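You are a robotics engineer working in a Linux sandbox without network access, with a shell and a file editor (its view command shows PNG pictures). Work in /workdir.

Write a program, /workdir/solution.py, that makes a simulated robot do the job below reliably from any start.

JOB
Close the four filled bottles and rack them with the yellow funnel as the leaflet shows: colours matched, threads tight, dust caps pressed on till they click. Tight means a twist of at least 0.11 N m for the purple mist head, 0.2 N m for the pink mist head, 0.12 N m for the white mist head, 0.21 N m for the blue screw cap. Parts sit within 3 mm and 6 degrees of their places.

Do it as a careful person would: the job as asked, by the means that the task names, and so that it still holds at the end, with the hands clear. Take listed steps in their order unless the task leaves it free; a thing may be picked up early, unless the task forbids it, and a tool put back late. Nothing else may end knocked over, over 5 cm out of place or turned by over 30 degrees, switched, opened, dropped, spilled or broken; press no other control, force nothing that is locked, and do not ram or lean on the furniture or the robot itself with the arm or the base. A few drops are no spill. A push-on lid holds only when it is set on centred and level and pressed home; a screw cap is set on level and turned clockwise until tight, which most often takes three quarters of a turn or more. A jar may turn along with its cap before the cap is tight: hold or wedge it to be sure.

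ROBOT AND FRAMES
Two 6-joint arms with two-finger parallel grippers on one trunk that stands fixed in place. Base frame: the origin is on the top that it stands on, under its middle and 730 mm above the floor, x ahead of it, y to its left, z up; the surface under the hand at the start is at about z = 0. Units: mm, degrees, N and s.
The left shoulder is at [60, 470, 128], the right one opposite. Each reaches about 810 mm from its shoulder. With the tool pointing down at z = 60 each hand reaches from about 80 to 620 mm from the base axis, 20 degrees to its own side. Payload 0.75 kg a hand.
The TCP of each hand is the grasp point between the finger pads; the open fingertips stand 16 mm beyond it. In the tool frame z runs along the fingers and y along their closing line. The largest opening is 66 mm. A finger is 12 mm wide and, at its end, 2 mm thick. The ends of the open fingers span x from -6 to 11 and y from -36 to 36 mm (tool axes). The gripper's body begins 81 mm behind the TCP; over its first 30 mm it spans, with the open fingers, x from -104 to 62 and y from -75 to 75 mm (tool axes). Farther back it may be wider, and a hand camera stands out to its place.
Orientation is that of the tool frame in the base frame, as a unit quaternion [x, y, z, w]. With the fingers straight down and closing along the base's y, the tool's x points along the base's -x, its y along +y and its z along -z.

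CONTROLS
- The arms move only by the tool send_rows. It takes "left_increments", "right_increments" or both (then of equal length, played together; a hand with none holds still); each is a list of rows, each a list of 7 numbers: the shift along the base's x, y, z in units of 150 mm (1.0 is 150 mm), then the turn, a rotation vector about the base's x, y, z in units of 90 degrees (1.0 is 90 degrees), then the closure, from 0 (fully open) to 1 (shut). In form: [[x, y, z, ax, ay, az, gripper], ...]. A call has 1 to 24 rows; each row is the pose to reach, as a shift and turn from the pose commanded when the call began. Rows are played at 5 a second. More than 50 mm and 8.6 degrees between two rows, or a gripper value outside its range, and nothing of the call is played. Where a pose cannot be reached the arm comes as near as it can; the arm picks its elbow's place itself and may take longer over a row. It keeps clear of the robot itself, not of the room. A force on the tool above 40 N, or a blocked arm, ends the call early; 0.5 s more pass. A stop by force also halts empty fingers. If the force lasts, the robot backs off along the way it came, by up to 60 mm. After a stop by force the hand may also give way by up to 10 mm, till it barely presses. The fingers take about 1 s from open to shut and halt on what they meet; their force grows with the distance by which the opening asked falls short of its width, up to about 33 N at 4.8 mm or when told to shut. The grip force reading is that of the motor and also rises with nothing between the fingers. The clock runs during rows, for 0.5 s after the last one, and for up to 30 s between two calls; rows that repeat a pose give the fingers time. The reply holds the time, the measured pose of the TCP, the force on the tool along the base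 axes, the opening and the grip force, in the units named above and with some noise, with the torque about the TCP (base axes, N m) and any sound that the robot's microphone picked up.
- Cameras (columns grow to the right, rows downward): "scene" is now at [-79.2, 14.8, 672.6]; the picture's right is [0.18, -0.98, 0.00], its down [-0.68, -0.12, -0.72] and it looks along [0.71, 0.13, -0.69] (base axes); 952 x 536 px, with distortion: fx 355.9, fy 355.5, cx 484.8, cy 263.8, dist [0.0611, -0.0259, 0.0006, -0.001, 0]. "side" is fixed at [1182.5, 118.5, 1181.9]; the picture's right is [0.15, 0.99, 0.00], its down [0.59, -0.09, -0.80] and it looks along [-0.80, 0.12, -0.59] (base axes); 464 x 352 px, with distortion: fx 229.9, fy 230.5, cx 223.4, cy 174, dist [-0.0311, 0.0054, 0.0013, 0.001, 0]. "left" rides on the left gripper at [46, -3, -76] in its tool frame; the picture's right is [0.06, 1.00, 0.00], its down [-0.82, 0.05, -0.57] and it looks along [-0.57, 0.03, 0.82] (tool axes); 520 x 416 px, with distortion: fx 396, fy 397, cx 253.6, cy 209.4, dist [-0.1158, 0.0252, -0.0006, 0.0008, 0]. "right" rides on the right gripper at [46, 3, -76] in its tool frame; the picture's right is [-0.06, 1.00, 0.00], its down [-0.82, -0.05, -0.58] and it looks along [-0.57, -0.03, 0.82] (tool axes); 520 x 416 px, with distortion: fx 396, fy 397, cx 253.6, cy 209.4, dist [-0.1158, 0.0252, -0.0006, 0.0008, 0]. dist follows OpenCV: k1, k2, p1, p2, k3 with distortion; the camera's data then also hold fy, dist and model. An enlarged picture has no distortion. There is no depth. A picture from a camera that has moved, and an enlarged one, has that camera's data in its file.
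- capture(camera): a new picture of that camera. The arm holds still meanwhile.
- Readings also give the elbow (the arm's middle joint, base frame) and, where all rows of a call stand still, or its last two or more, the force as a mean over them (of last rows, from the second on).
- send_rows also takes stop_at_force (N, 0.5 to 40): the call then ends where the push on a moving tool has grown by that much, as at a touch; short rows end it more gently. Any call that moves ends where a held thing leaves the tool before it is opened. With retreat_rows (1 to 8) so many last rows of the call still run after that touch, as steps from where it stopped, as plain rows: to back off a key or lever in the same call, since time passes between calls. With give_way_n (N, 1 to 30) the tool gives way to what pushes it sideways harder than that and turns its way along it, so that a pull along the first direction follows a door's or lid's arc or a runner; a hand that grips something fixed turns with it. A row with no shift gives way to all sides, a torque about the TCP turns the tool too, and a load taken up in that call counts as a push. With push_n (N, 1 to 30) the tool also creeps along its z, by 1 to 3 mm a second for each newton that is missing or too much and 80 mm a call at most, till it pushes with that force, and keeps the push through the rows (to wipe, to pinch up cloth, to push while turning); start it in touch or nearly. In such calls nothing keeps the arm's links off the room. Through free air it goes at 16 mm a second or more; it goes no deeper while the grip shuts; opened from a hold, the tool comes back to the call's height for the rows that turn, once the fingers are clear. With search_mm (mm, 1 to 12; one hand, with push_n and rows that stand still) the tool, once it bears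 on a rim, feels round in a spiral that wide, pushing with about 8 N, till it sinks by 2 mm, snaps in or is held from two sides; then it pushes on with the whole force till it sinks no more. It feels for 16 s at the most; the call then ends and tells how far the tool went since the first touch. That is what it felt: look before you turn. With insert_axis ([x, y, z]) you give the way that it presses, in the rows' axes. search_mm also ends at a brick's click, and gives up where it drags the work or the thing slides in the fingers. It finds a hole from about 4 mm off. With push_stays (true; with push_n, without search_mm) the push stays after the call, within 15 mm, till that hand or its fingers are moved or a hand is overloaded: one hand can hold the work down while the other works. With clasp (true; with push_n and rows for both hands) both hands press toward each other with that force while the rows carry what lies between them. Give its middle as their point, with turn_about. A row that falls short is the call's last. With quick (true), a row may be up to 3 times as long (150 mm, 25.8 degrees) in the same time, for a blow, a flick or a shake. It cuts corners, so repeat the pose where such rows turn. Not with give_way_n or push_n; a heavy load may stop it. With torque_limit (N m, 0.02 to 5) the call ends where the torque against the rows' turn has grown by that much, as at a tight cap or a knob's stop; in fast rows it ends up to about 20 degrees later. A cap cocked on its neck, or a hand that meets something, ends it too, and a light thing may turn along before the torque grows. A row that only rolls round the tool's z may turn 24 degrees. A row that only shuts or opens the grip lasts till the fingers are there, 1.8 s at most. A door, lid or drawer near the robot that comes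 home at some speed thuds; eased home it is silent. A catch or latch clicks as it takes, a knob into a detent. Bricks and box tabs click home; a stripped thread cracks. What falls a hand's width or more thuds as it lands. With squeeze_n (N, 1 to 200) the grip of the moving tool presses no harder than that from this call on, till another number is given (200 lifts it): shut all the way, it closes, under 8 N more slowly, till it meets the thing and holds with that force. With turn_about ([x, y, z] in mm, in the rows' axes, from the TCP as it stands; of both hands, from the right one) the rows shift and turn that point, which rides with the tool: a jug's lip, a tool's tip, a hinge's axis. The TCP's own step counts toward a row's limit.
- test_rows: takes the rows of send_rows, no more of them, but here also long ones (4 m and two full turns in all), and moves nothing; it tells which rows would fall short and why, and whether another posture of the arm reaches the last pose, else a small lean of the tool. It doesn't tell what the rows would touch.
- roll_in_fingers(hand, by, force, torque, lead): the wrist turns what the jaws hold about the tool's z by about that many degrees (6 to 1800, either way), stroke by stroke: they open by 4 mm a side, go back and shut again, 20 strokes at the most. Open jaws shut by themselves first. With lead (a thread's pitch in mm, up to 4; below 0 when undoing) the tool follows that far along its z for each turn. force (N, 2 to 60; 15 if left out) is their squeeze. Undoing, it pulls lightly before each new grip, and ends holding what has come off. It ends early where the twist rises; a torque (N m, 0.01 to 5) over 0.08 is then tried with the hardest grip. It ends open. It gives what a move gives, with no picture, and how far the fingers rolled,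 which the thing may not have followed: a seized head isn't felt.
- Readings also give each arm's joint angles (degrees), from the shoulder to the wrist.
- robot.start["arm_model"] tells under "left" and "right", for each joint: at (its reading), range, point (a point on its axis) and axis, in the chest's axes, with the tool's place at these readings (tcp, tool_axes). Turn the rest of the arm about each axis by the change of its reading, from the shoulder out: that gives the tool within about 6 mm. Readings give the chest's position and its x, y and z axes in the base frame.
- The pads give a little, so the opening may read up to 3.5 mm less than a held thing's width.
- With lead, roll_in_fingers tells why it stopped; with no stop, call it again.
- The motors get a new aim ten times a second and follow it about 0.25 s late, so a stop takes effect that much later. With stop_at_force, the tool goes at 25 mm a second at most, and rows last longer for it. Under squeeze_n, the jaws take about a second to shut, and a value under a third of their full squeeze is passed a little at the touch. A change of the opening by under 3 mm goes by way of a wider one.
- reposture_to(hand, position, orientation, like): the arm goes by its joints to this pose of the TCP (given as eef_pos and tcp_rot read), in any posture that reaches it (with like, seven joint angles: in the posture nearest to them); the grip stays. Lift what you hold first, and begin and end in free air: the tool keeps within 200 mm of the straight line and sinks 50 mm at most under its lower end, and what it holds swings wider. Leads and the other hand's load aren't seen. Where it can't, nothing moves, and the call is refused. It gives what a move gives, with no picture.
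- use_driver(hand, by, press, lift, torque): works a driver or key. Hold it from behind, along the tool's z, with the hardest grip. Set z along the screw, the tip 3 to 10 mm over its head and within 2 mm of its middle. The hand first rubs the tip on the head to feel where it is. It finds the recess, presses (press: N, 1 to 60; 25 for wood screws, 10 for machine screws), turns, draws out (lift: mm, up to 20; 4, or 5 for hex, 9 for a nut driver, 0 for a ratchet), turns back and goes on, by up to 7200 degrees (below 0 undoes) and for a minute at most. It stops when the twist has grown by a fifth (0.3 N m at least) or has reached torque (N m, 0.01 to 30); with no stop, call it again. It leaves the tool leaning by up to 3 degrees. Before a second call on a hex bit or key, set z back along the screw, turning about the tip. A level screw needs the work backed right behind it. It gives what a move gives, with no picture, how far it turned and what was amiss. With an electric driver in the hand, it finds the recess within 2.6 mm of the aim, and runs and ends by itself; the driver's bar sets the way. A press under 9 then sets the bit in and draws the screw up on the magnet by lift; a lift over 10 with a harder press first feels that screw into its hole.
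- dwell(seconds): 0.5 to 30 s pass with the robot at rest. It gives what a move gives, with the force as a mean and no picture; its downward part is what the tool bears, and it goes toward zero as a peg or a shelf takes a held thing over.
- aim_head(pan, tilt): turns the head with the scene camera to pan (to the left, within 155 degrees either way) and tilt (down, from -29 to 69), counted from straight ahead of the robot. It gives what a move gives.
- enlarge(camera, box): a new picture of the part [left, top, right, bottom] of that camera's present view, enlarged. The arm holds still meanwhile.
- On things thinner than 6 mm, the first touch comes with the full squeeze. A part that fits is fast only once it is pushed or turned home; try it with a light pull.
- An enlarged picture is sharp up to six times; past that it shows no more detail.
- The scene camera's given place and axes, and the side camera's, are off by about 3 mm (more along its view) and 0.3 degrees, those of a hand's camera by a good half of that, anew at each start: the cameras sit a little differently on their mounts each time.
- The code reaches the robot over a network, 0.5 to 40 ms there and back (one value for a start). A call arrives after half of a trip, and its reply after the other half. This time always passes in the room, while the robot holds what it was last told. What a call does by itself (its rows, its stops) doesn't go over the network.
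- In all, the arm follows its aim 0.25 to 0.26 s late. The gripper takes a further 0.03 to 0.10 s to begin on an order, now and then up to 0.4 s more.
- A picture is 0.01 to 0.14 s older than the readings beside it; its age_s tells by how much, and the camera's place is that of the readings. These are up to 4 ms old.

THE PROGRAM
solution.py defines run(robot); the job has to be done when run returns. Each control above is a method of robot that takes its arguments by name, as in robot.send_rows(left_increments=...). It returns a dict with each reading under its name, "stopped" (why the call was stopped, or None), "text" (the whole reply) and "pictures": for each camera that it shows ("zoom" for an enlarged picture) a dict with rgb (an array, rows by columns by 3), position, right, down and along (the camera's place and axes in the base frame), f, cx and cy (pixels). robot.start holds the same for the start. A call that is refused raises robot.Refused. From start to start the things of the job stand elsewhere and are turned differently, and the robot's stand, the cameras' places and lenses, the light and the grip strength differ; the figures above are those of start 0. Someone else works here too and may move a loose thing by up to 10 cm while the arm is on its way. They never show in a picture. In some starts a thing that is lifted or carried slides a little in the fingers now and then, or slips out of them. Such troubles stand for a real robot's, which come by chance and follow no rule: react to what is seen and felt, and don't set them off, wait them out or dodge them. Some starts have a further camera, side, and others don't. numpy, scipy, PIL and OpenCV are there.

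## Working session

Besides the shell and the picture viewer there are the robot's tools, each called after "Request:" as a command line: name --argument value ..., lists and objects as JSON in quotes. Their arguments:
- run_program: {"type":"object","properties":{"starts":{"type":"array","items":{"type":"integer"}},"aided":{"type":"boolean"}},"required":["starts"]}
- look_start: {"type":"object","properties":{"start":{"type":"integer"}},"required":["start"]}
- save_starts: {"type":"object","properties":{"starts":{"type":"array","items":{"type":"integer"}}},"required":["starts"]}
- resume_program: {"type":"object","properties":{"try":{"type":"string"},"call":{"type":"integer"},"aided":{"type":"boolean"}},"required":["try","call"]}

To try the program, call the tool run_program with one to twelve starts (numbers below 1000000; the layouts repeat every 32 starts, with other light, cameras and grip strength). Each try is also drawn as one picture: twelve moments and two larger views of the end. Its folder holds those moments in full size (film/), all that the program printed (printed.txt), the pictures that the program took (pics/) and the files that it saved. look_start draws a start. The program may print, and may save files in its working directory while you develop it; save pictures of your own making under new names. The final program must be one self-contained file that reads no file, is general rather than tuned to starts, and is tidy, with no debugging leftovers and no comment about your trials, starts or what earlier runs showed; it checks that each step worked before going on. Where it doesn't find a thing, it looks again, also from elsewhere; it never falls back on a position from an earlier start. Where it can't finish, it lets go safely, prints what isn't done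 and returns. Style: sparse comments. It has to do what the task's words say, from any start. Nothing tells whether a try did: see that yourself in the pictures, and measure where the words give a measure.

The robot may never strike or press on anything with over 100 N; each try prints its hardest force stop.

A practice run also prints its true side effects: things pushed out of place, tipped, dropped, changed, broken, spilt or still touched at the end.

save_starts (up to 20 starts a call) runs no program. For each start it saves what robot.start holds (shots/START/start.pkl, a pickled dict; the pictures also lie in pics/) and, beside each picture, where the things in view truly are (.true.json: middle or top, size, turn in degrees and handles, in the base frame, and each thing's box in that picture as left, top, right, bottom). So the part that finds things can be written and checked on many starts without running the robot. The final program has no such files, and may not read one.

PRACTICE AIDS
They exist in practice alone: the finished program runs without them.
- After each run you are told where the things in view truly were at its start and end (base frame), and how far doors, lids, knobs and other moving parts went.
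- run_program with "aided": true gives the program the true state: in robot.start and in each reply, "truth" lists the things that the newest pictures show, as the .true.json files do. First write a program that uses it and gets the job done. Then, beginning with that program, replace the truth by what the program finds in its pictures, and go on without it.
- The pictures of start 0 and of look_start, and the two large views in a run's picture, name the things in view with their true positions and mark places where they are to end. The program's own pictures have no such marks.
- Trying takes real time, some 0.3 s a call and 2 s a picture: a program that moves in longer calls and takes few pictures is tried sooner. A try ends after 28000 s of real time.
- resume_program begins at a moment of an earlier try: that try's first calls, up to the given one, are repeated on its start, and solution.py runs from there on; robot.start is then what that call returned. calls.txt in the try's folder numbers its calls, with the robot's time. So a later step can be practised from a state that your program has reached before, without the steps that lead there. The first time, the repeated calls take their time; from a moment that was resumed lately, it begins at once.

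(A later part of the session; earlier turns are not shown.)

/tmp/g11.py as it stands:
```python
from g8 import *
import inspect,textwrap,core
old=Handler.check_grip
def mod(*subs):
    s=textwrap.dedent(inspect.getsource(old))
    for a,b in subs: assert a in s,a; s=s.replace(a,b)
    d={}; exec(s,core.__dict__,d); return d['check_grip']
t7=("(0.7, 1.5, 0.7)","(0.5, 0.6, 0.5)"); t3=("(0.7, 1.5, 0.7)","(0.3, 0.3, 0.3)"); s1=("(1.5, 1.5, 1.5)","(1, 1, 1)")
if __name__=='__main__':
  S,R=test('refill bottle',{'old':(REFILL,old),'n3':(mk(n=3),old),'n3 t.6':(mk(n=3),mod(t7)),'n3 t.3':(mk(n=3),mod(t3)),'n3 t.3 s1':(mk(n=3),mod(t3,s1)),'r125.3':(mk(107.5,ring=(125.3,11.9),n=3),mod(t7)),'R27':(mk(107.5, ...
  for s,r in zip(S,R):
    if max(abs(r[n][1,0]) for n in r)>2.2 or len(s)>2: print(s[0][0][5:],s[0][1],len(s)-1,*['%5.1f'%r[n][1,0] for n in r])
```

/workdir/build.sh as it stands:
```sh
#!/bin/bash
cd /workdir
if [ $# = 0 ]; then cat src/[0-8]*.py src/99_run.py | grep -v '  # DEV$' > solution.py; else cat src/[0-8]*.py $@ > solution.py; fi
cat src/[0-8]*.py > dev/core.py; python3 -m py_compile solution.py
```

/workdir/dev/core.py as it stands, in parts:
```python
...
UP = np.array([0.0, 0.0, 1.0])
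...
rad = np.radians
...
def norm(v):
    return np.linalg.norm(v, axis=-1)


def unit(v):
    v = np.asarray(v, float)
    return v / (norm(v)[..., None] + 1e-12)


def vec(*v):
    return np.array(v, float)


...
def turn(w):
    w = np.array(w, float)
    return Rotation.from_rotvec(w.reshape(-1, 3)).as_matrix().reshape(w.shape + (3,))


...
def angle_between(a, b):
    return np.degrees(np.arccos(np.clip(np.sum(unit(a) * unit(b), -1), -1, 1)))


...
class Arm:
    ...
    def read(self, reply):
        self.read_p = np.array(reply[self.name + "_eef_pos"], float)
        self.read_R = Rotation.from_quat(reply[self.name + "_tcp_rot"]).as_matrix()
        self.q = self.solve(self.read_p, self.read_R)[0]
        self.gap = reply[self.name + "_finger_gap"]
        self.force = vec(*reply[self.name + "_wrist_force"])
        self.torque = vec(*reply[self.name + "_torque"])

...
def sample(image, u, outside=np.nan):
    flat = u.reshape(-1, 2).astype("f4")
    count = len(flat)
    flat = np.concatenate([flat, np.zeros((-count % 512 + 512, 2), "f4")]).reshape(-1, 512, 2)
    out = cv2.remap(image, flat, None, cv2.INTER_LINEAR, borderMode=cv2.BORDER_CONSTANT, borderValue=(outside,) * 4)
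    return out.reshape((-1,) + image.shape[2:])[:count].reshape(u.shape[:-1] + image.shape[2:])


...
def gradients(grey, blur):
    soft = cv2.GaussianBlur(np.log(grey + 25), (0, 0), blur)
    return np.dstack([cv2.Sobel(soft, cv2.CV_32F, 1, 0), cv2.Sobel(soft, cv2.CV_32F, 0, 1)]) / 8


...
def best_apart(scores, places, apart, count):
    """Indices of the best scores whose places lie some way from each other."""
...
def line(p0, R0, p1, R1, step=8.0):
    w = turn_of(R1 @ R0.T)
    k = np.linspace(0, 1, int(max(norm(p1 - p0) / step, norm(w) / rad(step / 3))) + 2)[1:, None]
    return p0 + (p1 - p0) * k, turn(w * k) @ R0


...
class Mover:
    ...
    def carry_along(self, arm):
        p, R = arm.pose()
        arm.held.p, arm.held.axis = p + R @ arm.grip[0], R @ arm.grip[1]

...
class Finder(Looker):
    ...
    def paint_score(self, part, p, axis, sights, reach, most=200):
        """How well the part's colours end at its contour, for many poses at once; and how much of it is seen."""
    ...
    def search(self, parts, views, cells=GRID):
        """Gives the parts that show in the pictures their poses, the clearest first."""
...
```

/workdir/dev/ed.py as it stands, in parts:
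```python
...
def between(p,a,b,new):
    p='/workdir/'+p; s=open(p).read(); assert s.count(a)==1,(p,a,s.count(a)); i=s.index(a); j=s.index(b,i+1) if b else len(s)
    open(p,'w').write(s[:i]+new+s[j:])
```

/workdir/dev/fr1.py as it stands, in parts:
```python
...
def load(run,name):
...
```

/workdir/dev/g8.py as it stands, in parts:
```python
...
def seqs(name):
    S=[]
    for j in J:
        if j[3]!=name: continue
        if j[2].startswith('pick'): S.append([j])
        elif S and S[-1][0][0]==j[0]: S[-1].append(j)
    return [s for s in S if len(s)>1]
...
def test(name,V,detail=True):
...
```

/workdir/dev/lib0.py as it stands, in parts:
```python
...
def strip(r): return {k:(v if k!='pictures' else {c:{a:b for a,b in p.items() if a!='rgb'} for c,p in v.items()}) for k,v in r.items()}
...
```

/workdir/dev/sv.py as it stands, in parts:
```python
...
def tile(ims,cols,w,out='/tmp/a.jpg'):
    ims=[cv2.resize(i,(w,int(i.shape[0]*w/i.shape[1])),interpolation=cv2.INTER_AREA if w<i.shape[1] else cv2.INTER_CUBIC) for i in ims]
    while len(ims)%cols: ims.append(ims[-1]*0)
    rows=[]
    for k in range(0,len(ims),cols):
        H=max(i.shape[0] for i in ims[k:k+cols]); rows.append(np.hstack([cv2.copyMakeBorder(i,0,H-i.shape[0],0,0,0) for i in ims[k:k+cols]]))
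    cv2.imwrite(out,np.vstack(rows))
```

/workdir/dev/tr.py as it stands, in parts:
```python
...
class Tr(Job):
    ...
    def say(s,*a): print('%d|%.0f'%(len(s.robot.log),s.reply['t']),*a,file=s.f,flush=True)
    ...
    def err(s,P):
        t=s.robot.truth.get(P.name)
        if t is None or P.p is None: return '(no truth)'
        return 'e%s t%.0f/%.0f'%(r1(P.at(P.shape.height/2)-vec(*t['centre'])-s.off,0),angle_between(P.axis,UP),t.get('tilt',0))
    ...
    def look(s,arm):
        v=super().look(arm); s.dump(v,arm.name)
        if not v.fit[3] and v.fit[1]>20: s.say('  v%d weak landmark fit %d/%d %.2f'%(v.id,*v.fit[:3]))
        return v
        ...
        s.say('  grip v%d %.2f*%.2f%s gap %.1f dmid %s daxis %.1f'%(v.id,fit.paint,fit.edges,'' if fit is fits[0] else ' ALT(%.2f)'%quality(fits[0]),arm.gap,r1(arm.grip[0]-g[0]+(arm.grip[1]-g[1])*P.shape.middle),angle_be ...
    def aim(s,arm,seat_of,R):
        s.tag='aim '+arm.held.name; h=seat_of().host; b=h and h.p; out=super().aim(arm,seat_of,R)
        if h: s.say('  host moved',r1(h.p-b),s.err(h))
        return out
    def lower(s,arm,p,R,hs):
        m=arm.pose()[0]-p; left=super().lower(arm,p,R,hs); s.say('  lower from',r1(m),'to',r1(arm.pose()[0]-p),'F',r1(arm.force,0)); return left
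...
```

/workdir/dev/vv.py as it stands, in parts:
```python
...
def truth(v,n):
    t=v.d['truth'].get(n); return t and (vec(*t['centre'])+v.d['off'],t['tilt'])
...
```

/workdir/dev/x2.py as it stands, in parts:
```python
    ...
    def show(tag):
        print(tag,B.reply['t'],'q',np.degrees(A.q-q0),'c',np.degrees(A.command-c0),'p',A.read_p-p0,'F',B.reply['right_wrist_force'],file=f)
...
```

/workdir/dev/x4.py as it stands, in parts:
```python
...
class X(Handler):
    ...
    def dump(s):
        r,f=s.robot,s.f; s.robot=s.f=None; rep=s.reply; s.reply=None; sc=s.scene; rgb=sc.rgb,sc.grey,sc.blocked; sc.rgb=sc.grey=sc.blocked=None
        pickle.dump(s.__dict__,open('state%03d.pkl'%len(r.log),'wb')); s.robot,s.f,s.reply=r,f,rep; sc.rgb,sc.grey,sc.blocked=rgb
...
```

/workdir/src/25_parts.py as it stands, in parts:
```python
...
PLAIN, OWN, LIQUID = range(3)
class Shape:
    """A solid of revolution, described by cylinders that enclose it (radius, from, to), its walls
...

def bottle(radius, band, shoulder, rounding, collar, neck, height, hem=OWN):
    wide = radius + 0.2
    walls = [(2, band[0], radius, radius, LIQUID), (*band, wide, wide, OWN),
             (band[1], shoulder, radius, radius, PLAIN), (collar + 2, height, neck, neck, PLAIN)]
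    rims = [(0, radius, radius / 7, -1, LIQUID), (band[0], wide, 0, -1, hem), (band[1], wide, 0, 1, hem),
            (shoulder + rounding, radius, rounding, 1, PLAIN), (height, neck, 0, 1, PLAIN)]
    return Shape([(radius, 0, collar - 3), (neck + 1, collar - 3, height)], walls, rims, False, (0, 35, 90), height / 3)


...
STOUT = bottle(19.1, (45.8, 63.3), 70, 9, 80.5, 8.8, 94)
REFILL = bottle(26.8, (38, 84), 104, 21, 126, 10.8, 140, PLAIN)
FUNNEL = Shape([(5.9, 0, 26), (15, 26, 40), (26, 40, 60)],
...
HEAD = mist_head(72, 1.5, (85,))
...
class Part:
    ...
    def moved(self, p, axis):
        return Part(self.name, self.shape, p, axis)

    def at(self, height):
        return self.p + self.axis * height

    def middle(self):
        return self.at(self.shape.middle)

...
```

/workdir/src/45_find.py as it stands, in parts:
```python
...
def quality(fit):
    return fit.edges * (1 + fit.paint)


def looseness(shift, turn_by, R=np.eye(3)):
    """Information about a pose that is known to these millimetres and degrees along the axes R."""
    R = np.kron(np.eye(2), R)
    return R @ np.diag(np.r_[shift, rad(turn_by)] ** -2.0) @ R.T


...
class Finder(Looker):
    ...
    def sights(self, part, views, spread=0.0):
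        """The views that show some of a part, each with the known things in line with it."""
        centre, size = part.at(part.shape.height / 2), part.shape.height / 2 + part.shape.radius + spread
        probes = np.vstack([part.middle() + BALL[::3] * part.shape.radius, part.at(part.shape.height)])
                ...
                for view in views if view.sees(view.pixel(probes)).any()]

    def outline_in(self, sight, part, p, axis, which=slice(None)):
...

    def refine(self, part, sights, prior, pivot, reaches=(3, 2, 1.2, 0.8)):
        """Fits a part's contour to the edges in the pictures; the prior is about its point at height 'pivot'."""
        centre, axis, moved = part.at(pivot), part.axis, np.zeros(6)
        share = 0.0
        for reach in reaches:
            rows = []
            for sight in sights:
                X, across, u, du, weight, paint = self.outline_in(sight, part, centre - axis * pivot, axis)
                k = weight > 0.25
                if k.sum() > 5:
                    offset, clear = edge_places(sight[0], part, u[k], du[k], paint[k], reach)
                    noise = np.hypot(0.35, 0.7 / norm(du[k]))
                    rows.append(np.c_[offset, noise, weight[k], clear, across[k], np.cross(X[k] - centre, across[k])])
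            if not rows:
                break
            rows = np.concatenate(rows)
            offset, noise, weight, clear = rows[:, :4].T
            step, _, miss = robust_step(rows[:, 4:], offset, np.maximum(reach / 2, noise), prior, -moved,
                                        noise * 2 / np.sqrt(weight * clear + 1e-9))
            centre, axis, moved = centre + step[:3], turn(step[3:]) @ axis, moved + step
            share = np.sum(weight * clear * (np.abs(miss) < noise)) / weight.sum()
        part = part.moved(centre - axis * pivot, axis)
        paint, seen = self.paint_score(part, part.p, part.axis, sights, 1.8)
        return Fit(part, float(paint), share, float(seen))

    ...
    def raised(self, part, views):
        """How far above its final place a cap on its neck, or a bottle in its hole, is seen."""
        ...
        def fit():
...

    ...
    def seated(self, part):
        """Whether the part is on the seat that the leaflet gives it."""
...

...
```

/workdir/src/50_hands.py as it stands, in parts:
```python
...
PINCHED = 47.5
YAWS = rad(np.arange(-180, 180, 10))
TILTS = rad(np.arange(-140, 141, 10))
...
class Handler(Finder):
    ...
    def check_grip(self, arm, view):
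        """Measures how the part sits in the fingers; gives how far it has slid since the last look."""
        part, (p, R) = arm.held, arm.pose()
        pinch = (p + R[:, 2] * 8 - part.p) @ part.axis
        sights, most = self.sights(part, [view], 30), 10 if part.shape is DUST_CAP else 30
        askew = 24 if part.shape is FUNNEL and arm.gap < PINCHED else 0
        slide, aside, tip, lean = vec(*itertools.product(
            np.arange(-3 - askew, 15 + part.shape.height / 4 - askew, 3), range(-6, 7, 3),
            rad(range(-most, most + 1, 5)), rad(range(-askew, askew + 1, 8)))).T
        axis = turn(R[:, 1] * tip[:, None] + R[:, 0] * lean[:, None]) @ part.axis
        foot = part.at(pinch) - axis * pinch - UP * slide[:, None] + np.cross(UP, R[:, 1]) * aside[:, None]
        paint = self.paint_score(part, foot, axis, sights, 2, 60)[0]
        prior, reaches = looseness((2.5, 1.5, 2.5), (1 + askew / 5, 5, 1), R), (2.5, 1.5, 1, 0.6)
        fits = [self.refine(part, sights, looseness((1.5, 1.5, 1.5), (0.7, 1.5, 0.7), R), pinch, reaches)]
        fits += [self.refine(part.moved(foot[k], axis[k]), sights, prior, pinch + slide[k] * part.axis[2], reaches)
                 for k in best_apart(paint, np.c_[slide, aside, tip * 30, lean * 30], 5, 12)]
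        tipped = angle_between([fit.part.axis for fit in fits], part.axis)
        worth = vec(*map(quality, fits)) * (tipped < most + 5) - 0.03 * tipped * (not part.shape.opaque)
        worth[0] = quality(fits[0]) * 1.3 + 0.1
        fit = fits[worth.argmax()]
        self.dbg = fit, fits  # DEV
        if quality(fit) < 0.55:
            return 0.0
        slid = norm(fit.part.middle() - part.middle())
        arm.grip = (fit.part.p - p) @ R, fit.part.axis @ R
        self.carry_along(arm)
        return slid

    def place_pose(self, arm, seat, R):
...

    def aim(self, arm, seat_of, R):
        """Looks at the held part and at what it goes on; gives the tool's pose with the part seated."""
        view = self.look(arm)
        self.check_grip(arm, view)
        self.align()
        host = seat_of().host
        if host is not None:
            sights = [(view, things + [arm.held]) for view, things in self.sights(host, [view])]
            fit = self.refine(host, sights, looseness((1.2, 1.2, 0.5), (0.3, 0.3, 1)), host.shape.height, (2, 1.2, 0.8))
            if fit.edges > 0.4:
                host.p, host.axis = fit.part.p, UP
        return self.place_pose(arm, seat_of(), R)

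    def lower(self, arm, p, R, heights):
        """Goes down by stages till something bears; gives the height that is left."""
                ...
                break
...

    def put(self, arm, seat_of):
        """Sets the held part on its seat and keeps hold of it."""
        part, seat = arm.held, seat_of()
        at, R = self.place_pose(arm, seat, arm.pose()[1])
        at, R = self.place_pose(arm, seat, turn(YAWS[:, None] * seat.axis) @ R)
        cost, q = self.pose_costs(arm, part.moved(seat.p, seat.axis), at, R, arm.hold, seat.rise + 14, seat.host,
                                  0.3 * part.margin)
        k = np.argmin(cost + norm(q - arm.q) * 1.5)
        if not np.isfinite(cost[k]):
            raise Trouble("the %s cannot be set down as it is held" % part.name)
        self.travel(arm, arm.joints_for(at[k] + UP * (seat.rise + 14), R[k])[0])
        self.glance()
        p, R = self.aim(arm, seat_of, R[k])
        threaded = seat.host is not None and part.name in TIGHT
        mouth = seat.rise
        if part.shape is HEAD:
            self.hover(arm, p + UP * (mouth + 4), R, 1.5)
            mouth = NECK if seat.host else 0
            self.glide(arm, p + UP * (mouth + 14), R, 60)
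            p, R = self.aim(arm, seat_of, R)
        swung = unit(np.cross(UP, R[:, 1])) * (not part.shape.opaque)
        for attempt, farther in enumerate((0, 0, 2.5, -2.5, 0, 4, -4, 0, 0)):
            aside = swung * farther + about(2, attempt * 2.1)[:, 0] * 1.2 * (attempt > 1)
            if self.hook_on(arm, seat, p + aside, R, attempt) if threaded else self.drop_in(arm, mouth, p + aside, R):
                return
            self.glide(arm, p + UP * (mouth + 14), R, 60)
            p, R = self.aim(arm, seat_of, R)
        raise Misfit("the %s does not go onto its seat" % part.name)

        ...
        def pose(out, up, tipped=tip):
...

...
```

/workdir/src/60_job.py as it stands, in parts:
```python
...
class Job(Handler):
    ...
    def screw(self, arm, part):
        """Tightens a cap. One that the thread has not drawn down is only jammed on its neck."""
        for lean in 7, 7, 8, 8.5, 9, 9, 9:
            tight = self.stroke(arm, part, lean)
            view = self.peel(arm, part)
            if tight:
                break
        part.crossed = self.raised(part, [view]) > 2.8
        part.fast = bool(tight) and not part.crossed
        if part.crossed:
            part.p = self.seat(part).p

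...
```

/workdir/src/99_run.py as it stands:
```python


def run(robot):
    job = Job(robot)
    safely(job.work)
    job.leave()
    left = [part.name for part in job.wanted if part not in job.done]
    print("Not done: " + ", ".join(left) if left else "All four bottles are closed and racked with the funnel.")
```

```bash
cd /workdir; cat dev/ed.py; cat > /tmp/ed1.py <<'E'
def sub(f,a,b):
    s=open('src/'+f).read(); assert s.count(a)==1,(f,a,s.count(a)); open('src/'+f,'w').write(s.replace(a,b))
sub('25_parts.py','neck, height, hem=OWN):','neck, height, hem=OWN, rings=()):')
sub('25_parts.py','''(height, neck, 0, 1, PLAIN)]
    return Shape([(radius, 0, collar''','''(height, neck, 0, 1, PLAIN)]
    rims += [(z, r, 0, 1, PLAIN) for z, r in rings]
    return Shape([(radius, 0, collar''')
sub('25_parts.py','104, 21, 126, 10.8, 140, PLAIN)','107.3, 16.5, 126, 10.8, 140, PLAIN, [(125.1, 11.9)] * 3)')
sub('45_find.py','''    def refine(self''','''    def edge_score(self, part, p, axis, sight, blur):
        """How strong the picture's edges are along the part's contour, for many poses at once."""
        _, _, u, du, weight, _ = self.outline_in(sight, part, p, axis)
        slope, n = sample(gradients(sight[0].grey, blur), u, 0), unit(du)
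        across, along = (np.abs(np.sum(slope * way, -1)) for way in (n, n[..., ::-1] * (1, -1)))
        return np.sum(weight * np.sqrt((across - 2 * along).clip(0, 0.2)), -1) / (weight.sum(-1) + 10)

    def refine(self''')
sub('50_hands.py','''        fits = [self.refine(part, sights, looseness((1.5, 1.5, 1.5), (0.7, 1.5, 0.7), R), pinch, reaches)]
''','''        play = (0.7, 1.5, 0.7) if part.shape is not REFILL else (0.4, 0.4, 0.4)
        fits = [self.refine(part, sights, looseness((1.5, 1.5, 1.5), play, R), pinch, reaches)]
''')
sub('50_hands.py','''        if quality(fit) < 0.55:
            return 0.0
        slid = norm(fit.part.middle() - part.middle())
        arm.grip = (fit.part.p - p) @ R, fit.part.axis @ R
        self.carry_along(arm)
        return slid
''','''        return self.note_grip(arm, fit.part) if quality(fit) > 0.55 else 0.0

    def check_swing(self, arm, view):
        """A bottle whose foot has met a rim swings about the fingertips; measures how far."""
        part, (p, R) = arm.held, arm.pose()
        pinch = (p + R[:, 2] * 8 - part.p) @ part.axis
        changes = vec(*itertools.product(range(-2, 3), (-1, 0, 1), (-1.5, 0, 1.5), range(-8, 9)))
        axes = turn(R[:, 1] * rad(changes[:, 3:] * 1.5)) @ part.axis
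        feet = part.at(pinch) - axes * pinch + changes[:, :3] @ [np.cross(UP, R[:, 1]), R[:, 1], UP]
        prior = looseness((1, 1, 1), (0.7, 1, 0.7), R)
        for sight in self.sights(part, [view], 30):
            def worth(blur):
                return self.edge_score(part, feet, axes, sight, blur) * (1 - 0.01 * angle_between(axes, part.axis))

            seen = [self.refine(part.moved(feet[k], axes[k]), [sight], prior, pinch, (1, 0.6)).part
                    for k in best_apart(worth(2), changes, 1.9, 10)] + [part]
            feet, axes = vec(*[pose.p for pose in seen]), vec(*[pose.axis for pose in seen])
            self.note_grip(arm, seen[worth(1.2).argmax()])

    def note_grip(self, arm, seen):
        p, R = arm.pose()
        slid = norm(seen.middle() - arm.held.middle())
        arm.grip = (seen.p - p) @ R, seen.axis @ R
        self.carry_along(arm)
        return slid
''')
sub('50_hands.py','''    def aim(self, arm, seat_of, R):
        """Looks at the held part and at what it goes on; gives the tool's pose with the part seated."""
        view = self.look(arm)
''','''    def aim(self, arm, seat_of, R, missed=False):
        """Looks at the held part and at what it goes on; gives the tool's pose with the part seated."""
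        view = self.look(arm)
        if missed and not arm.held.shape.opaque:
            self.check_swing(arm, view)
''')
sub('50_hands.py','''            p, R = self.aim(arm, seat_of, R)
        raise Misfit''','''            p, R = self.aim(arm, seat_of, R, missed=True)
        raise Misfit''')
sub('50_hands.py','(0, 0, 2.5, -2.5, 0, 4, -4, 0, 0)','(0, 0, 0, 2, -2, 0, 3, -3, 0)')
sub('60_job.py','self.raised(part, [view]) > 2.8','self.raised(part, [view]) > (2.8 if part.shape is HEAD else 1.6)')
s=open('dev/tr.py').read()
s=s.replace("def aim(s,arm,seat_of,R):","def aim(s,arm,seat_of,R,missed=False):").replace("super().aim(arm,seat_of,R)","super().aim(arm,seat_of,R,missed)")
s=s.replace("    def lower(s,","    def check_swing(s,arm,v):\n        g=arm.grip; super().check_swing(arm,v); s.say('  SWING %.1f'%angle_between(g[1],arm.grip[1]),s.err(arm.held))\n    def lower(s,",1)
open('dev/tr.py','w').write(s)
E
./py /tmp/ed1.py; ./build.sh; cat > /tmp/g12.py <<'E'
from g8 import *
import g8
old=Handler.check_grip
first={(s[0][0],j[1]) for n in('refill bottle','white-banded bottle','pink-banded bottle','purple-banded bottle') for s in seqs(n) for j in s[:2]}
ld=g8.load
def load2(r,i):
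    B,v=ld(r,i); v.missed=(r,i) not in first; return B,v
g8.load=load2
def new(B,arm,v):
    if v.missed: B.check_swing(arm,v)
    return B.check_grip(arm,v)
for n in 'refill bottle','white-banded bottle','pink-banded bottle','purple-banded bottle':
    print(n); S,R=test(n,{'new':(None,new)},True)
    print([(s[0][0][5:],np.round(r['new'][2,[0,3,4]],1).tolist()) for s,r in zip(S,R) if len(s)==3])
E
time T=500 ./py /tmp/g12.py
```

```text
def sub(p,*pairs):
    p='/workdir/'+p; s=open(p).read()
    for a,b in pairs:
        assert s.count(a)==1,(p,a,s.count(a))
        s=s.replace(a,b)
    open(p,'w').write(s)
def between(p,a,b,new):
    p='/workdir/'+p; s=open(p).read(); assert s.count(a)==1,(p,a,s.count(a)); i=s.index(a); j=s.index(b,i+1) if b else len(s)
    open(p,'w').write(s[:i]+new+s[j:])
refill bottle
new        first: swing -0.37 sd 1.17 max 5.8 | y sd 0.49 max 1.3 | z 0.41 sd 0.83 | tilt err rms 0.46 slid max 2.2 || later: tilt err med 0.7 rms 1.5
      026_start134 1/0 1/3 4/7 3/5 14/12 17/16 0/1 3/3 7/6 5/5
      028_start182 0/0 1/0 1/1 1/1
      029_start195 1/1 1/2 0/2 1/3 1/3 1/3 2/4 2/5 3/6 4/7 10/7 9/6
      030_start232 1/1 7/7 6/6 6/6
      034_start294 0/0 5/5 6/5 10/9 13/13 16/16 17/17 20/20 22/21 22/22 22/22 21/22 21/22 26/25
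[('030_start231', [-0.8, 0.1, 0.0]), ('034_start291', [0.5, 1.0, 1.0]), ('035_start291', [1.8, 1.4, 2.0])]
white-banded bottle
new        first: swing -0.19 sd 0.75 max 1.6 | y sd 0.33 max 0.9 | z 0.25 sd 0.53 | tilt err rms 0.41 slid max 1.7 || later: tilt err med 0.9 rms 2.0
      028_start171 0/1 4/2 4/3 3/4 2/3
      030_start236 0/0 0/0 0/1
      035_start290 1/1 0/0 6/1 8/4
[('027_start137', [-6.3, 3.8, 3.0]), ('027_start76', [1.8, 1.5, 0.0]), ('028_start186', [-0.4, 0.7, 1.0]), ('030_start165', [-0.5, 0.9, 1.0]), ('030_start232', [0.3, 0.9, 1.0])]
pink-banded bottle
new        first: swing -0.28 sd 0.89 max 3.0 | y sd 0.35 max 1.0 | z -1.01 sd 4.06 | tilt err rms 0.92 slid max 1.9 || later: tilt err med 0.8 rms 1.3
[('028_start161', [-1.8, 0.2, 0.0]), ('029_start208', [1.2, 0.7, 1.0]), ('029_start212', [-0.3, 1.4, 0.0]), ('030_start165', [2.7, 0.8, 3.0])]
purple-banded bottle
new        first: swing -0.36 sd 0.95 max 3.8 | y sd 0.40 max 1.2 | z -0.73 sd 0.57 | tilt err rms 0.48 slid max 2.5 || later: tilt err med 0.4 rms 0.5
[('027_start137', [-0.2, 1.1, 1.0]), ('027_start138', [-2.9, 1.0, 1.0]), ('030_start165', [1.3, 0.2, 1.0]), ('035_start297', [0.8, 2.7, 2.0])]
real	0m39.995s
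user	1m13.102s
sys	0m2.492s
```

```bash
cd /workdir; cat > /tmp/ed1.py <<'E'
from ed import *
between('src/50_hands.py','''        prior = looseness((1, 1, 1), (0.7, 1, 0.7), R)''','''    def note_grip''','''        prior = looseness((1, 1, 1), (0.7, 1, 0.7), R)
        for sight in self.sights(part, [view], 30):
            def score(blur):
                return self.edge_score(part, feet, axes, sight, blur) * (1 - 0.01 * angle_between(axes, part.axis))

            fits = [self.refine(part, [sight], prior, pinch, (2.5, 1.5, 1, 0.6))]
            fits += [self.refine(part.moved(feet[k], axes[k]), [sight], prior, pinch, (1, 0.6))
                     for k in best_apart(score(2), changes, 1.9, 10)]
            feet, axes = vec(*[fit.part.p for fit in fits]), vec(*[fit.part.axis for fit in fits])
            worth = score(1.2) * [1 + fit.paint for fit in fits]
            worth[0] *= 1.05
            self.note_grip(arm, fits[worth.argmax()].part)

''')
E
./py /tmp/ed1.py; ./build.sh; cat >> /tmp/g12.py <<'E'
    print('OUT',[(s[0][0][5:],s[0][1],s[1][1],np.round(r['new'][:2,:5],1).tolist()) for s,r in zip(S,R) if abs(r['new'][1,:3]).max()>2.6])
E
time T=500 ./py /tmp/g12.py
```

```text
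refill bottle
new        first: swing -0.37 sd 1.17 max 5.8 | y sd 0.49 max 1.3 | z 0.41 sd 0.83 | tilt err rms 0.46 slid max 2.2 || later: tilt err med 0.8 rms 1.8
      026_start134 1/0 1/3 4/7 4/5 12/12 16/16 1/1 1/3 5/6 4/5
      028_start182 0/0 0/0 0/1 0/1
      029_start195 1/1 2/2 0/2 2/3 2/3 2/3 2/4 3/5 5/6 3/7 5/7 6/6
      030_start232 1/1 7/7 7/6 6/6
      034_start294 0/0 2/5 1/5 1/9 14/13 16/16 17/17 20/20 22/21 22/22 22/22 21/22 21/22 26/25
[('030_start231', [-0.8, 0.1, 0.0]), ('034_start291', [0.4, 1.1, 1.0]), ('035_start291', [1.8, 1.4, 2.0])]
OUT [('027_start76', 62, 64, [[-0.3, 0.3, 1.2, 0.3, 1.0], [-0.6, 0.7, 2.9, 0.2, 0.0]]), ('029_start195', 14, 16, [[0.5, 0.8, 0.1, 0.3, 1.0], [-5.8, -0.4, 3.5, 1.4, 1.0]])]
white-banded bottle
new        first: swing -0.19 sd 0.75 max 1.6 | y sd 0.33 max 0.9 | z 0.25 sd 0.53 | tilt err rms 0.41 slid max 1.7 || later: tilt err med 0.6 rms 1.1
      028_start171 0/1 2/2 2/3 1/4 2/3
      030_start236 0/0 0/0 0/1
      035_start290 1/1 0/0 0/1 7/4
[('027_start137', [-6.3, 3.8, 3.0]), ('027_start76', [1.5, 0.7, 0.0]), ('028_start186', [-0.4, 0.7, 1.0]), ('030_start165', [-0.5, 0.9, 1.0]), ('030_start232', [0.3, 0.9, 1.0])]
OUT []
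pink-banded bottle
new        first: swing -0.28 sd 0.89 max 3.0 | y sd 0.35 max 1.0 | z -1.01 sd 4.06 | tilt err rms 0.92 slid max 1.9 || later: tilt err med 0.8 rms 1.3
[('028_start161', [-1.8, 0.2, 0.0]), ('029_start208', [1.2, 0.7, 1.0]), ('029_start212', [-0.3, 1.4, 0.0]), ('030_start165', [2.7, 0.8, 3.0])]
OUT [('026_start150', 21, 23, [[-1.2, 0.0, 0.3, 0.6, 0.0], [3.0, 0.1, -26.6, 5.0, 0.0]]), ('027_start76', 52, 54, [[-1.0, -0.5, -1.4, 0.5, 0.0], [-2.7, -0.2, -2.1, 0.7, 0.0]])]
purple-banded bottle
new        first: swing -0.36 sd 0.95 max 3.8 | y sd 0.40 max 1.2 | z -0.73 sd 0.57 | tilt err rms 0.48 slid max 2.5 || later: tilt err med 0.4 rms 0.5
[('027_start137', [-0.2, 1.1, 1.0]), ('027_start138', [-2.9, 0.9, 1.0]), ('030_start165', [1.4, 0.2, 1.0]), ('035_start297', [0.8, 2.7, 2.0])]
OUT [('027_start138', 30, 32, [[-1.8, -0.9, -0.3, 0.8, 0.0], [-3.0, -1.2, 0.2, 1.0, 1.0]]), ('030_start234', 36, 38, [[-2.3, -0.6, 0.5, 0.2, 1.0], [-3.8, -0.5, 0.0, 0.4, 0.0]])]
real	0m43.692s
user	1m19.165s
sys	0m2.555s
```

```bash
cd /workdir; cat > /tmp/g13.py <<'E'
from g8 import *
ims=[]
for r,i in ('026:150',23),('029:195',16),('030:234',38):
    B,v=load(r,i); P=v.arm.held; ims.append(show(B,v,[P.name],r,1.3)); sight=B.sights(P,[v],30)[0]; B.check_grip(v.arm,v); fit,fits=B.dbg
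    print(r,truth(v,P.name),P.at(P.shape.height/2),[(round(f.paint,2),round(f.edges,2),round(float(B.edge_score(P,f.part.p,f.part.axis,sight,1.2)),3)) for f in (fits[0],fit)])
    ims.append(show(B,v,[P.name],r,1.3))
tile(ims[::2]+ims[1::2],3,480)
E
./py /tmp/g13.py
```

```text
026:150 (array([ 213.53, -153.39,   66.  ]), 0) [ 213.92 -154.03   66.25] [(0.1, np.float64(0.47), 0.073), (0.76, np.float64(0.77), 0.111)]
029:195 (array([210.95,  34.15, 115.  ]), 1) [209.06  34.11 114.92] [(0.04, np.float64(0.6), 0.117), (0.04, np.float64(0.6), 0.117)]
030:234 (array([211.59, -87.39,  93.  ]), 0) [211.58 -88.06  92.31] [(0.75, np.float64(0.56), 0.092), (0.75, np.float64(0.56), 0.092)]
```

View /tmp/a.jpg

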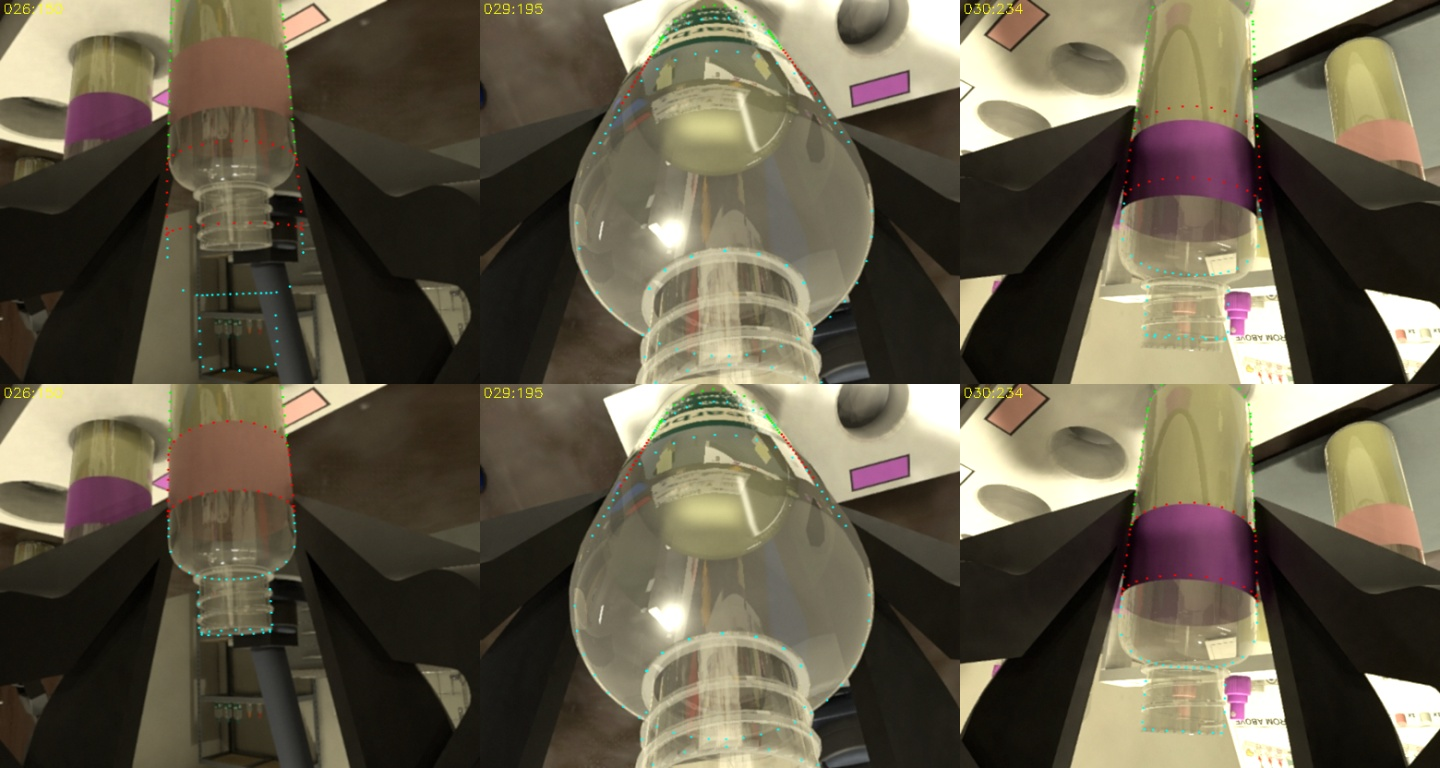

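```bash
cd /workdir; cat > /tmp/ed1.py <<'E'
from ed import *
sub('src/50_hands.py',("worth = score(1.2) * [1 + fit.paint for fit in fits]","worth = score(1.2) * [1 + fit.paint * (part.shape is not REFILL) for fit in fits]"))
E
./py /tmp/ed1.py; ./build.sh; cp /tmp/g11.py dev/g11.py; cat > /tmp/g14.py <<'E'
from g11 import *
def es(blur): return ("paint = self.paint_score(part, foot, axis, sights, 2, 60)[0]","paint = self.edge_score(part, foot, axis, sights[0], %g)"%blur)
W=("""    fit = fits[worth.argmax()]""","""    worth = self.edge_score(part, vec(*[f.part.p for f in fits]), vec(*[f.part.axis for f in fits]), sights[0], 1.5)*(1-.01*tipped); worth[0]*=1.25
    fit = fits[worth.argmax()]""")
W2=("""    fit = fits[worth.argmax()]""","""    worth = self.edge_score(part, vec(*[f.part.p for f in fits]), vec(*[f.part.axis for f in fits]), sights[0], 1.5)*(1-.015*tipped)*vec(*[f.edges for f in fits]); worth[0]*=1.6
    fit = fits[worth.argmax()]""")
V={'old':old,'e3':mod(es(3),W),'e5':mod(es(5),W),'e3W2':mod(es(3),W2),'e5W2':mod(es(5),W2)}
def one(j):
    B,v=load(j[0],j[1]); arm=v.arm; P=arm.held; g0=arm.grip; p,R=arm.pose(); rng=np.random.default_rng(j[1]); o=[]
    for s in 0,rng.uniform(5,14):
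        t=rng.normal()*3*(s>0); T=turn(vec(0,rad(t),0)); c=vec(0,0,8); g=(c+T@(g0[0]-c)+UP@R*s,T@g0[1]); e=[]
        for f in V.values():
            arm.grip=g; B.carry_along(arm); f(B,arm,v); d=R@(arm.grip[0]-g0[0]); e.append((norm(d[:2]),abs(d[2])))
        o.append(e)
    return o
E=np.array(Pool(2).map(one,[s[k] for s in seqs('refill bottle') for k in (0,1)],1))
for k,n in enumerate(V): print(n,*['| z ok %.2f, all ok %.2f'%(np.mean(E[:,m,k,1]<3),np.mean((E[:,m,k]<3).all(1))) for m in (0,1)])
E
time T=550 ./py /tmp/g14.py
```

```text
old | z ok 0.99, all ok 0.99 | z ok 0.14, all ok 0.13
e3 | z ok 0.96, all ok 0.96 | z ok 0.60, all ok 0.52
e5 | z ok 0.96, all ok 0.96 | z ok 0.61, all ok 0.53
e3W2 | z ok 0.99, all ok 0.99 | z ok 0.61, all ok 0.55
e5W2 | z ok 0.99, all ok 0.99 | z ok 0.59, all ok 0.52
real	2m38.549s
user	4m47.063s
sys	0m13.697s
```

```bash
cd /workdir; ls -d runs/02[5-9]_* runs/03*_* | wc -l; grep -h -E "slid in|slipped" runs/02[4-9]_*/printed.txt runs/03*/printed.txt | sort | uniq -c; ./py - <<'E'
import glob,re
for f in sorted(glob.glob('runs/02[4-9]_*/out.txt')+glob.glob('runs/03*/out.txt')):
    cur='';k=0
    for l in open(f):
        m=re.search(r'PICK (.*?) \[',l)
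        if m: cur=m[1];k=0
        m=re.search(r'grip v.*dmid \[(\S+) (\S+) (\S+)\] daxis (\S+) e\[(\S+) (\S+) (\S+)\]',l)
        if m:
            k+=1; v=[float(x) for x in m.groups()]
            if k<=2 and (max(map(abs,v[:3]))>3.5 or max(map(abs,v[4:]))>3.5) and 'head' not in cur: print(f[5:17],cur[:14],k,l.strip()[8:140])
E
```

```text
84
      1 the blue screw cap has slipped out of the fingers; trying again
      1 the pink-banded bottle slid in the fingers
      1 the purple dust cap slid in the fingers
      1 the purple-banded bottle slid in the fingers
      2 the white-banded bottle slid in the fingers
024_start69/ purple dust ca 1   grip v138 0.52*0.92 ALT(0.83) gap 18.2 dmid [-5.7 -0.3 0.9] daxis 25.9 e[-5 1 -3] t26/1
024_start69/ purple dust ca 2   grip v140 0.32*0.71 gap 18.2 dmid [0.1 0.0 -0.2] daxis 0.0 e[-4 -0 -4] t0/26
024_start75/ blue screw cap 1   grip v103 0.64*0.49 ALT(0.31) gap 23.3 dmid [4.7 -0.1 -1.5] daxis 11.8 e[-3 -6 -8] t100/87
024_start82/ white dust cap 2   grip v142 0.45*1.00 ALT(1.03) gap 18.0 dmid [-8.6 -0.1 5.7] daxis 30.0 e[9 -3 -7] t30/2
026_start134 pink dust cap 1  grip v22 0.70*0.99 ALT(0.84) gap 18.1 dmid [0.9 0.2 -4.0] daxis 3.5 e[1 1 3] t88/90
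026_start150 pink-banded bo 2  grip v23 0.77*0.78 ALT(0.51) gap 30.2 dmid [17.5 0.0 19.4] daxis 1.9 e[-0 -0 -0] t2/0
027_start111 blue screw cap 2   grip v91 0.62*0.87 gap 24.1 dmid [-1.2 0.1 0.4] daxis 0.4 e[-1 -4 -0] t0/1
027_start76/ purple-banded  1   grip v45 0.38*0.80 gap 30.0 dmid [-0.2 -0.3 1.2] daxis 0.0 e[-2 4 -1] t0/0
027_start76/ white-banded b 1   grip v59 0.34*0.48 gap 15.7 dmid [0.7 -0.2 0.1] daxis 0.5 e[-1 -0 31] t1/0
028_start174 white dust cap 1   grip v50 0.62*0.73 gap 18.1 dmid [-0.7 0.0 -0.2] daxis 0.0 e[-2 -4 1] t91/89
028_start174 white dust cap 2   grip v52 0.62*0.75 gap 18.1 dmid [0.4 -0.1 -0.1] daxis 0.0 e[-1 1 -4] t0/2
028_start178 pink-banded bo 1  grip v23 0.82*0.79 ALT(0.51) gap 30.2 dmid [5.4 0.1 15.4] daxis 4.0 e[1 -1 -2] t4/2
028_start179 white-banded b 1   grip v46 0.46*0.81 ALT(0.36) gap 36.9 dmid [19.5 0.0 22.3] daxis 1.2 e[-0 -1 -1] t1/0
028_start182 purple-banded  1 grip v14 0.74*0.81 ALT(0.98) gap 30.3 dmid [-0.7 -0.3 8.7] daxis 0.6 e[1 0 -2] t0/0
028_start186 refill bottle 2   grip v38 0.63*0.68 ALT(0.73) gap 53.3 dmid [-3.9 -0.3 0.7] daxis 5.0 e[2 6 1] t5/0
```

```bash
cd /workdir; cat > /tmp/ed1.py <<'E'
from ed import *
between('src/50_hands.py','''    def check_swing''','''    def note_grip''','''    def check_outline(self, arm, view, changes, trust):
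        """Measures by its edges alone how a bottle sits in the fingers; a changed pose must beat the old one."""
        part, (p, R) = arm.held, arm.pose()
        pinch = (p + R[:, 2] * 8 - part.p) @ part.axis
        axes = turn(R[:, 1] * rad(changes[:, 3:] * 1.5)) @ part.axis
        feet = part.at(pinch) - axes * pinch + changes[:, :3] @ [np.cross(UP, R[:, 1]), R[:, 1], -UP]
        prior = looseness((1, 1, 1), (0.4, 0.6, 0.4), R)
        for sight in self.sights(part, [view], 30):
            def score(blur):
                return self.edge_score(part, feet, axes, sight, blur) * (1 - 0.01 * angle_between(axes, part.axis))

            fits = [self.refine(part, [sight], prior, pinch, (2.5, 1.5, 1, 0.6))]
            fits += [self.refine(part.moved(feet[k], axes[k]), [sight], prior, pinch, (1, 0.6))
                     for k in best_apart(score(2.5), changes, 1.9, 12)]
            feet, axes = vec(*[fit.part.p for fit in fits]), vec(*[fit.part.axis for fit in fits])
            worth = score(1.2) * [0.5 + fit.edges for fit in fits]
            worth[0] *= trust
            self.dbg = fits[worth.argmax()], fits  # DEV
            return self.note_grip(arm, fits[worth.argmax()].part)
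        return 0.0

''')
sub('src/50_hands.py',('''        play = (0.7, 1.5, 0.7) if part.shape is not REFILL else (0.4, 0.4, 0.4)
''',''),('(1.5, 1.5, 1.5), play, R)','(1.5, 1.5, 1.5), (0.7, 1.5, 0.7), R)'),
('''since the last look."""
        part, (p, R) = arm.held, arm.pose()
''','''since the last look."""
        part, (p, R) = arm.held, arm.pose()
        if part.shape is REFILL:
            return self.check_outline(arm, view, SLIDES, 1.4)
'''),
('''            self.check_swing(arm, view)
''','''            self.check_outline(arm, view, SWINGS, 1.08)
'''),
('''YAWS = rad(''','''# Changes of a bottle's pose in the fingers: across them, along the closing line, down, and tipped about that line.
# It swings when its foot meets a rim.
SLIDES = vec(*itertools.product((-3, -1.5, 0, 1.5, 3), (-1, 0, 1), np.arange(-3, 46, 1.5), (-3, -1.5, 0, 1.5, 3)))
SWINGS = vec(*itertools.product(range(-2, 3), (-1, 0, 1), (-1.5, 0, 1.5), range(-8, 9)))
YAWS = rad('''))
s=open('dev/tr.py').read()
s=s.replace("    def check_swing(s,arm,v):\n        g=arm.grip; super().check_swing(arm,v); s.say('  SWING %.1f'%angle_between(g[1],arm.grip[1]),s.err(arm.held))\n","    def check_outline(s,arm,v,c,t):\n        g=arm.grip; r=super().check_outline(arm,v,c,t); c is SWINGS and s.say('  SWING %.1f'%angle_between(g[1],arm.grip[1]),s.err(arm.held)); return r\n")
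open('dev/tr.py','w').write(s)
E
./py /tmp/ed1.py; ./build.sh; cat > /tmp/g14.py <<'E'
from g11 import *
V={t:(lambda B,a,v,t=t:B.check_outline(a,v,SLIDES,t)) for t in(1.4,)}
def one(j):
    B,v=load(j[0],j[1]); arm=v.arm; P=arm.held; g0=arm.grip; p,R=arm.pose(); rng=np.random.default_rng(j[1]); o=[]
    for s in 0,rng.uniform(5,14),rng.uniform(14,30):
        t=rng.normal()*2*(s>0); T=turn(vec(0,rad(t),0)); c=vec(0,0,8); g=(c+T@(g0[0]-c)+UP@R*s,T@g0[1]); e=[]
        for f in V.values():
            arm.grip=g; B.carry_along(arm); t0=time.time(); f(B,arm,v); d=R@(arm.grip[0]-g0[0]); e.append((norm(d[:2]),abs(d[2]),time.time()-t0))
        o.append(e)
    return o
E=np.array(Pool(2).map(one,[s[k] for s in seqs('refill bottle') for k in (0,1)],1))
for k,n in enumerate(V): print(n,*['| z ok %.2f, all ok %.2f'%(np.mean(E[:,m,k,1]<3.5),np.mean((E[:,m,k,:2]<3.5).all(1))) for m in (0,1,2)],E[...,2].mean())
E
time T=550 ./py /tmp/g14.py;  time T=500 ./py /tmp/g12.py
```

```text
1.4 | z ok 1.00, all ok 1.00 | z ok 0.66, all ok 0.62 | z ok 0.66, all ok 0.61 0.5577803573746613
refill bottle
real	1m20.882s
user	2m28.968s
sys	0m7.711s
multiprocessing.pool.RemoteTraceback: 
"""
Traceback (most recent call last):
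  File "/workdir/dev/g8.py", line 15, in chain
    arm=v.arm; arm.held.shape=shape or arm.held.shape; arm.grip=g; B.carry_along(arm); slid=f(B,arm,v); g=arm.grip; R=arm.pose()[1]
                                                                                            ~^^^^^^^^^
  File "/tmp/g12.py", line 10, in new
    if v.missed: B.check_swing(arm,v)
                 ^^^^^^^^^^^^^
AttributeError: 'Job' object has no attribute 'check_swing'. Did you mean: 'check_grip'?
"""

The above exception was the direct cause of the following exception:

Traceback (most recent call last):
  File "/tmp/g12.py", line 13, in <module>
    print(n); S,R=test(n,{'new':(None,new)},True)
                  ~~~~^^^^^^^^^^^^^^^^^^^^^^^^^^^
  File "/workdir/dev/g8.py", line 20, in test
    global VAR; VAR=V; S=seqs(name); R=Pool(2).map(chain,[(s,) for s in S],1)
                                       ~~~~~~~~~~~^^^^^^^^^^^^^^^^^^^^^^^^^^^
AttributeError: 'Job' object has no attribute 'check_swing'

real	0m32.416s
user	0m58.908s
sys	0m2.973s
```

```bash
cd /workdir; sed -i 's/B.check_swing(arm,v)/B.check_outline(arm,v,SWINGS,1.08)/' /tmp/g12.py; cat > /tmp/g15.py <<'E'
from g11 import *
def one(j):
    B,v=load(j[0],j[1]); arm=v.arm; P=arm.held; g0=arm.grip; p,R=arm.pose(); rng=np.random.default_rng(j[1]); o=[]
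    for s in 0,rng.uniform(7,30):
        t=rng.normal()*2*(s>0); T=turn(vec(0,rad(t),0)); c=vec(0,0,8); g=(c+T@(g0[0]-c)+UP@R*s,T@g0[1])
        arm.grip=g; B.carry_along(arm); sight=B.sights(P,[v],30)[0]; a0=P.axis; B.check_outline(arm,v,SLIDES,1.4)
        o.append([(norm((f.part.p-p-R@g0[0])[:2]),(f.part.p-p-R@g0[0])[2],f.edges,f.paint,angle_between(a0,f.part.axis),*[float(B.edge_score(P,f.part.p,f.part.axis,sight,b)) for b in(1.2,2.5)]) for f in B.dbg[1]])
    return o,angle_between(R[:,2],-UP)
JJ=[s[k] for s in seqs('refill bottle') for k in (0,1)]
R=Pool(2).map(one,JJ,1); pickle.dump((JJ,R),open('/tmp/g15.pkl','wb'))
E
time T=550 ./py /tmp/g15.py; cat > /tmp/g16.py <<'E'
import pickle,numpy as np
np.set_printoptions(precision=2,suppress=True,linewidth=200)
JJ,R=pickle.load(open('/tmp/g15.pkl','rb')); F=np.array([r[0] for r in R]); T=np.array([r[1] for r in R])
ok=(abs(F[...,1])<3.5)
print('has correct cand',ok[:,1].any(1).mean())
for nm,w in (('cur',F[...,5]*(.5+F[...,2])),('es',F[...,5]),('es2.5',F[...,6]),('both',F[...,6]*F[...,2])):
    w=w*(1-.01*F[...,4])
    for tr in 1.1,1.2,1.3,1.4:
        x=w.copy(); x[...,0]*=tr; k=x.argmax(-1); g=np.take_along_axis(ok,k[...,None],-1)[...,0]
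        print(nm,tr,g.mean(0),'kept',(k==0).mean(0),'by tilt',[round(g[m,1].mean(),2) for m in(T<5,(T>5)&(T<15),T>15)])
E
./py /tmp/g16.py
```

```text
has correct cand 0.9347826086956522
cur 1.1 [0.99 0.75] kept [0.79 0.04] by tilt [np.float64(0.71), np.float64(0.66), np.float64(1.0)]
cur 1.2 [1.   0.74] kept [0.89 0.1 ] by tilt [np.float64(0.69), np.float64(0.66), np.float64(1.0)]
cur 1.3 [1.   0.72] kept [0.96 0.14] by tilt [np.float64(0.67), np.float64(0.66), np.float64(0.94)]
cur 1.4 [1.  0.7] kept [0.98 0.18] by tilt [np.float64(0.62), np.float64(0.66), np.float64(0.94)]
es 1.1 [0.98 0.67] kept [0.8  0.08] by tilt [np.float64(0.67), np.float64(0.59), np.float64(0.83)]
es 1.2 [1.   0.66] kept [0.93 0.15] by tilt [np.float64(0.64), np.float64(0.59), np.float64(0.83)]
es 1.3 [1.   0.61] kept [0.97 0.24] by tilt [np.float64(0.6), np.float64(0.53), np.float64(0.78)]
es 1.4 [1.   0.54] kept [0.99 0.34] by tilt [np.float64(0.52), np.float64(0.47), np.float64(0.72)]
es2.5 1.1 [0.98 0.71] kept [0.8  0.09] by tilt [np.float64(0.74), np.float64(0.59), np.float64(0.83)]
es2.5 1.2 [0.99 0.66] kept [0.87 0.16] by tilt [np.float64(0.67), np.float64(0.56), np.float64(0.83)]
es2.5 1.3 [1.   0.59] kept [0.97 0.32] by tilt [np.float64(0.55), np.float64(0.53), np.float64(0.78)]
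es2.5 1.4 [1.   0.48] kept [0.99 0.45] by tilt [np.float64(0.38), np.float64(0.5), np.float64(0.67)]
both 1.1 [0.99 0.7 ] kept [0.74 0.03] by tilt [np.float64(0.69), np.float64(0.56), np.float64(0.94)]
both 1.2 [1.   0.68] kept [0.89 0.07] by tilt [np.float64(0.67), np.float64(0.56), np.float64(0.94)]
both 1.3 [1.   0.67] kept [0.93 0.1 ] by tilt [np.float64(0.67), np.float64(0.56), np.float64(0.89)]
both 1.4 [1.   0.66] kept [0.96 0.15] by tilt [np.float64(0.64), np.float64(0.56), np.float64(0.89)]
real	1m10.360s
user	2m0.400s
sys	0m6.074s
```

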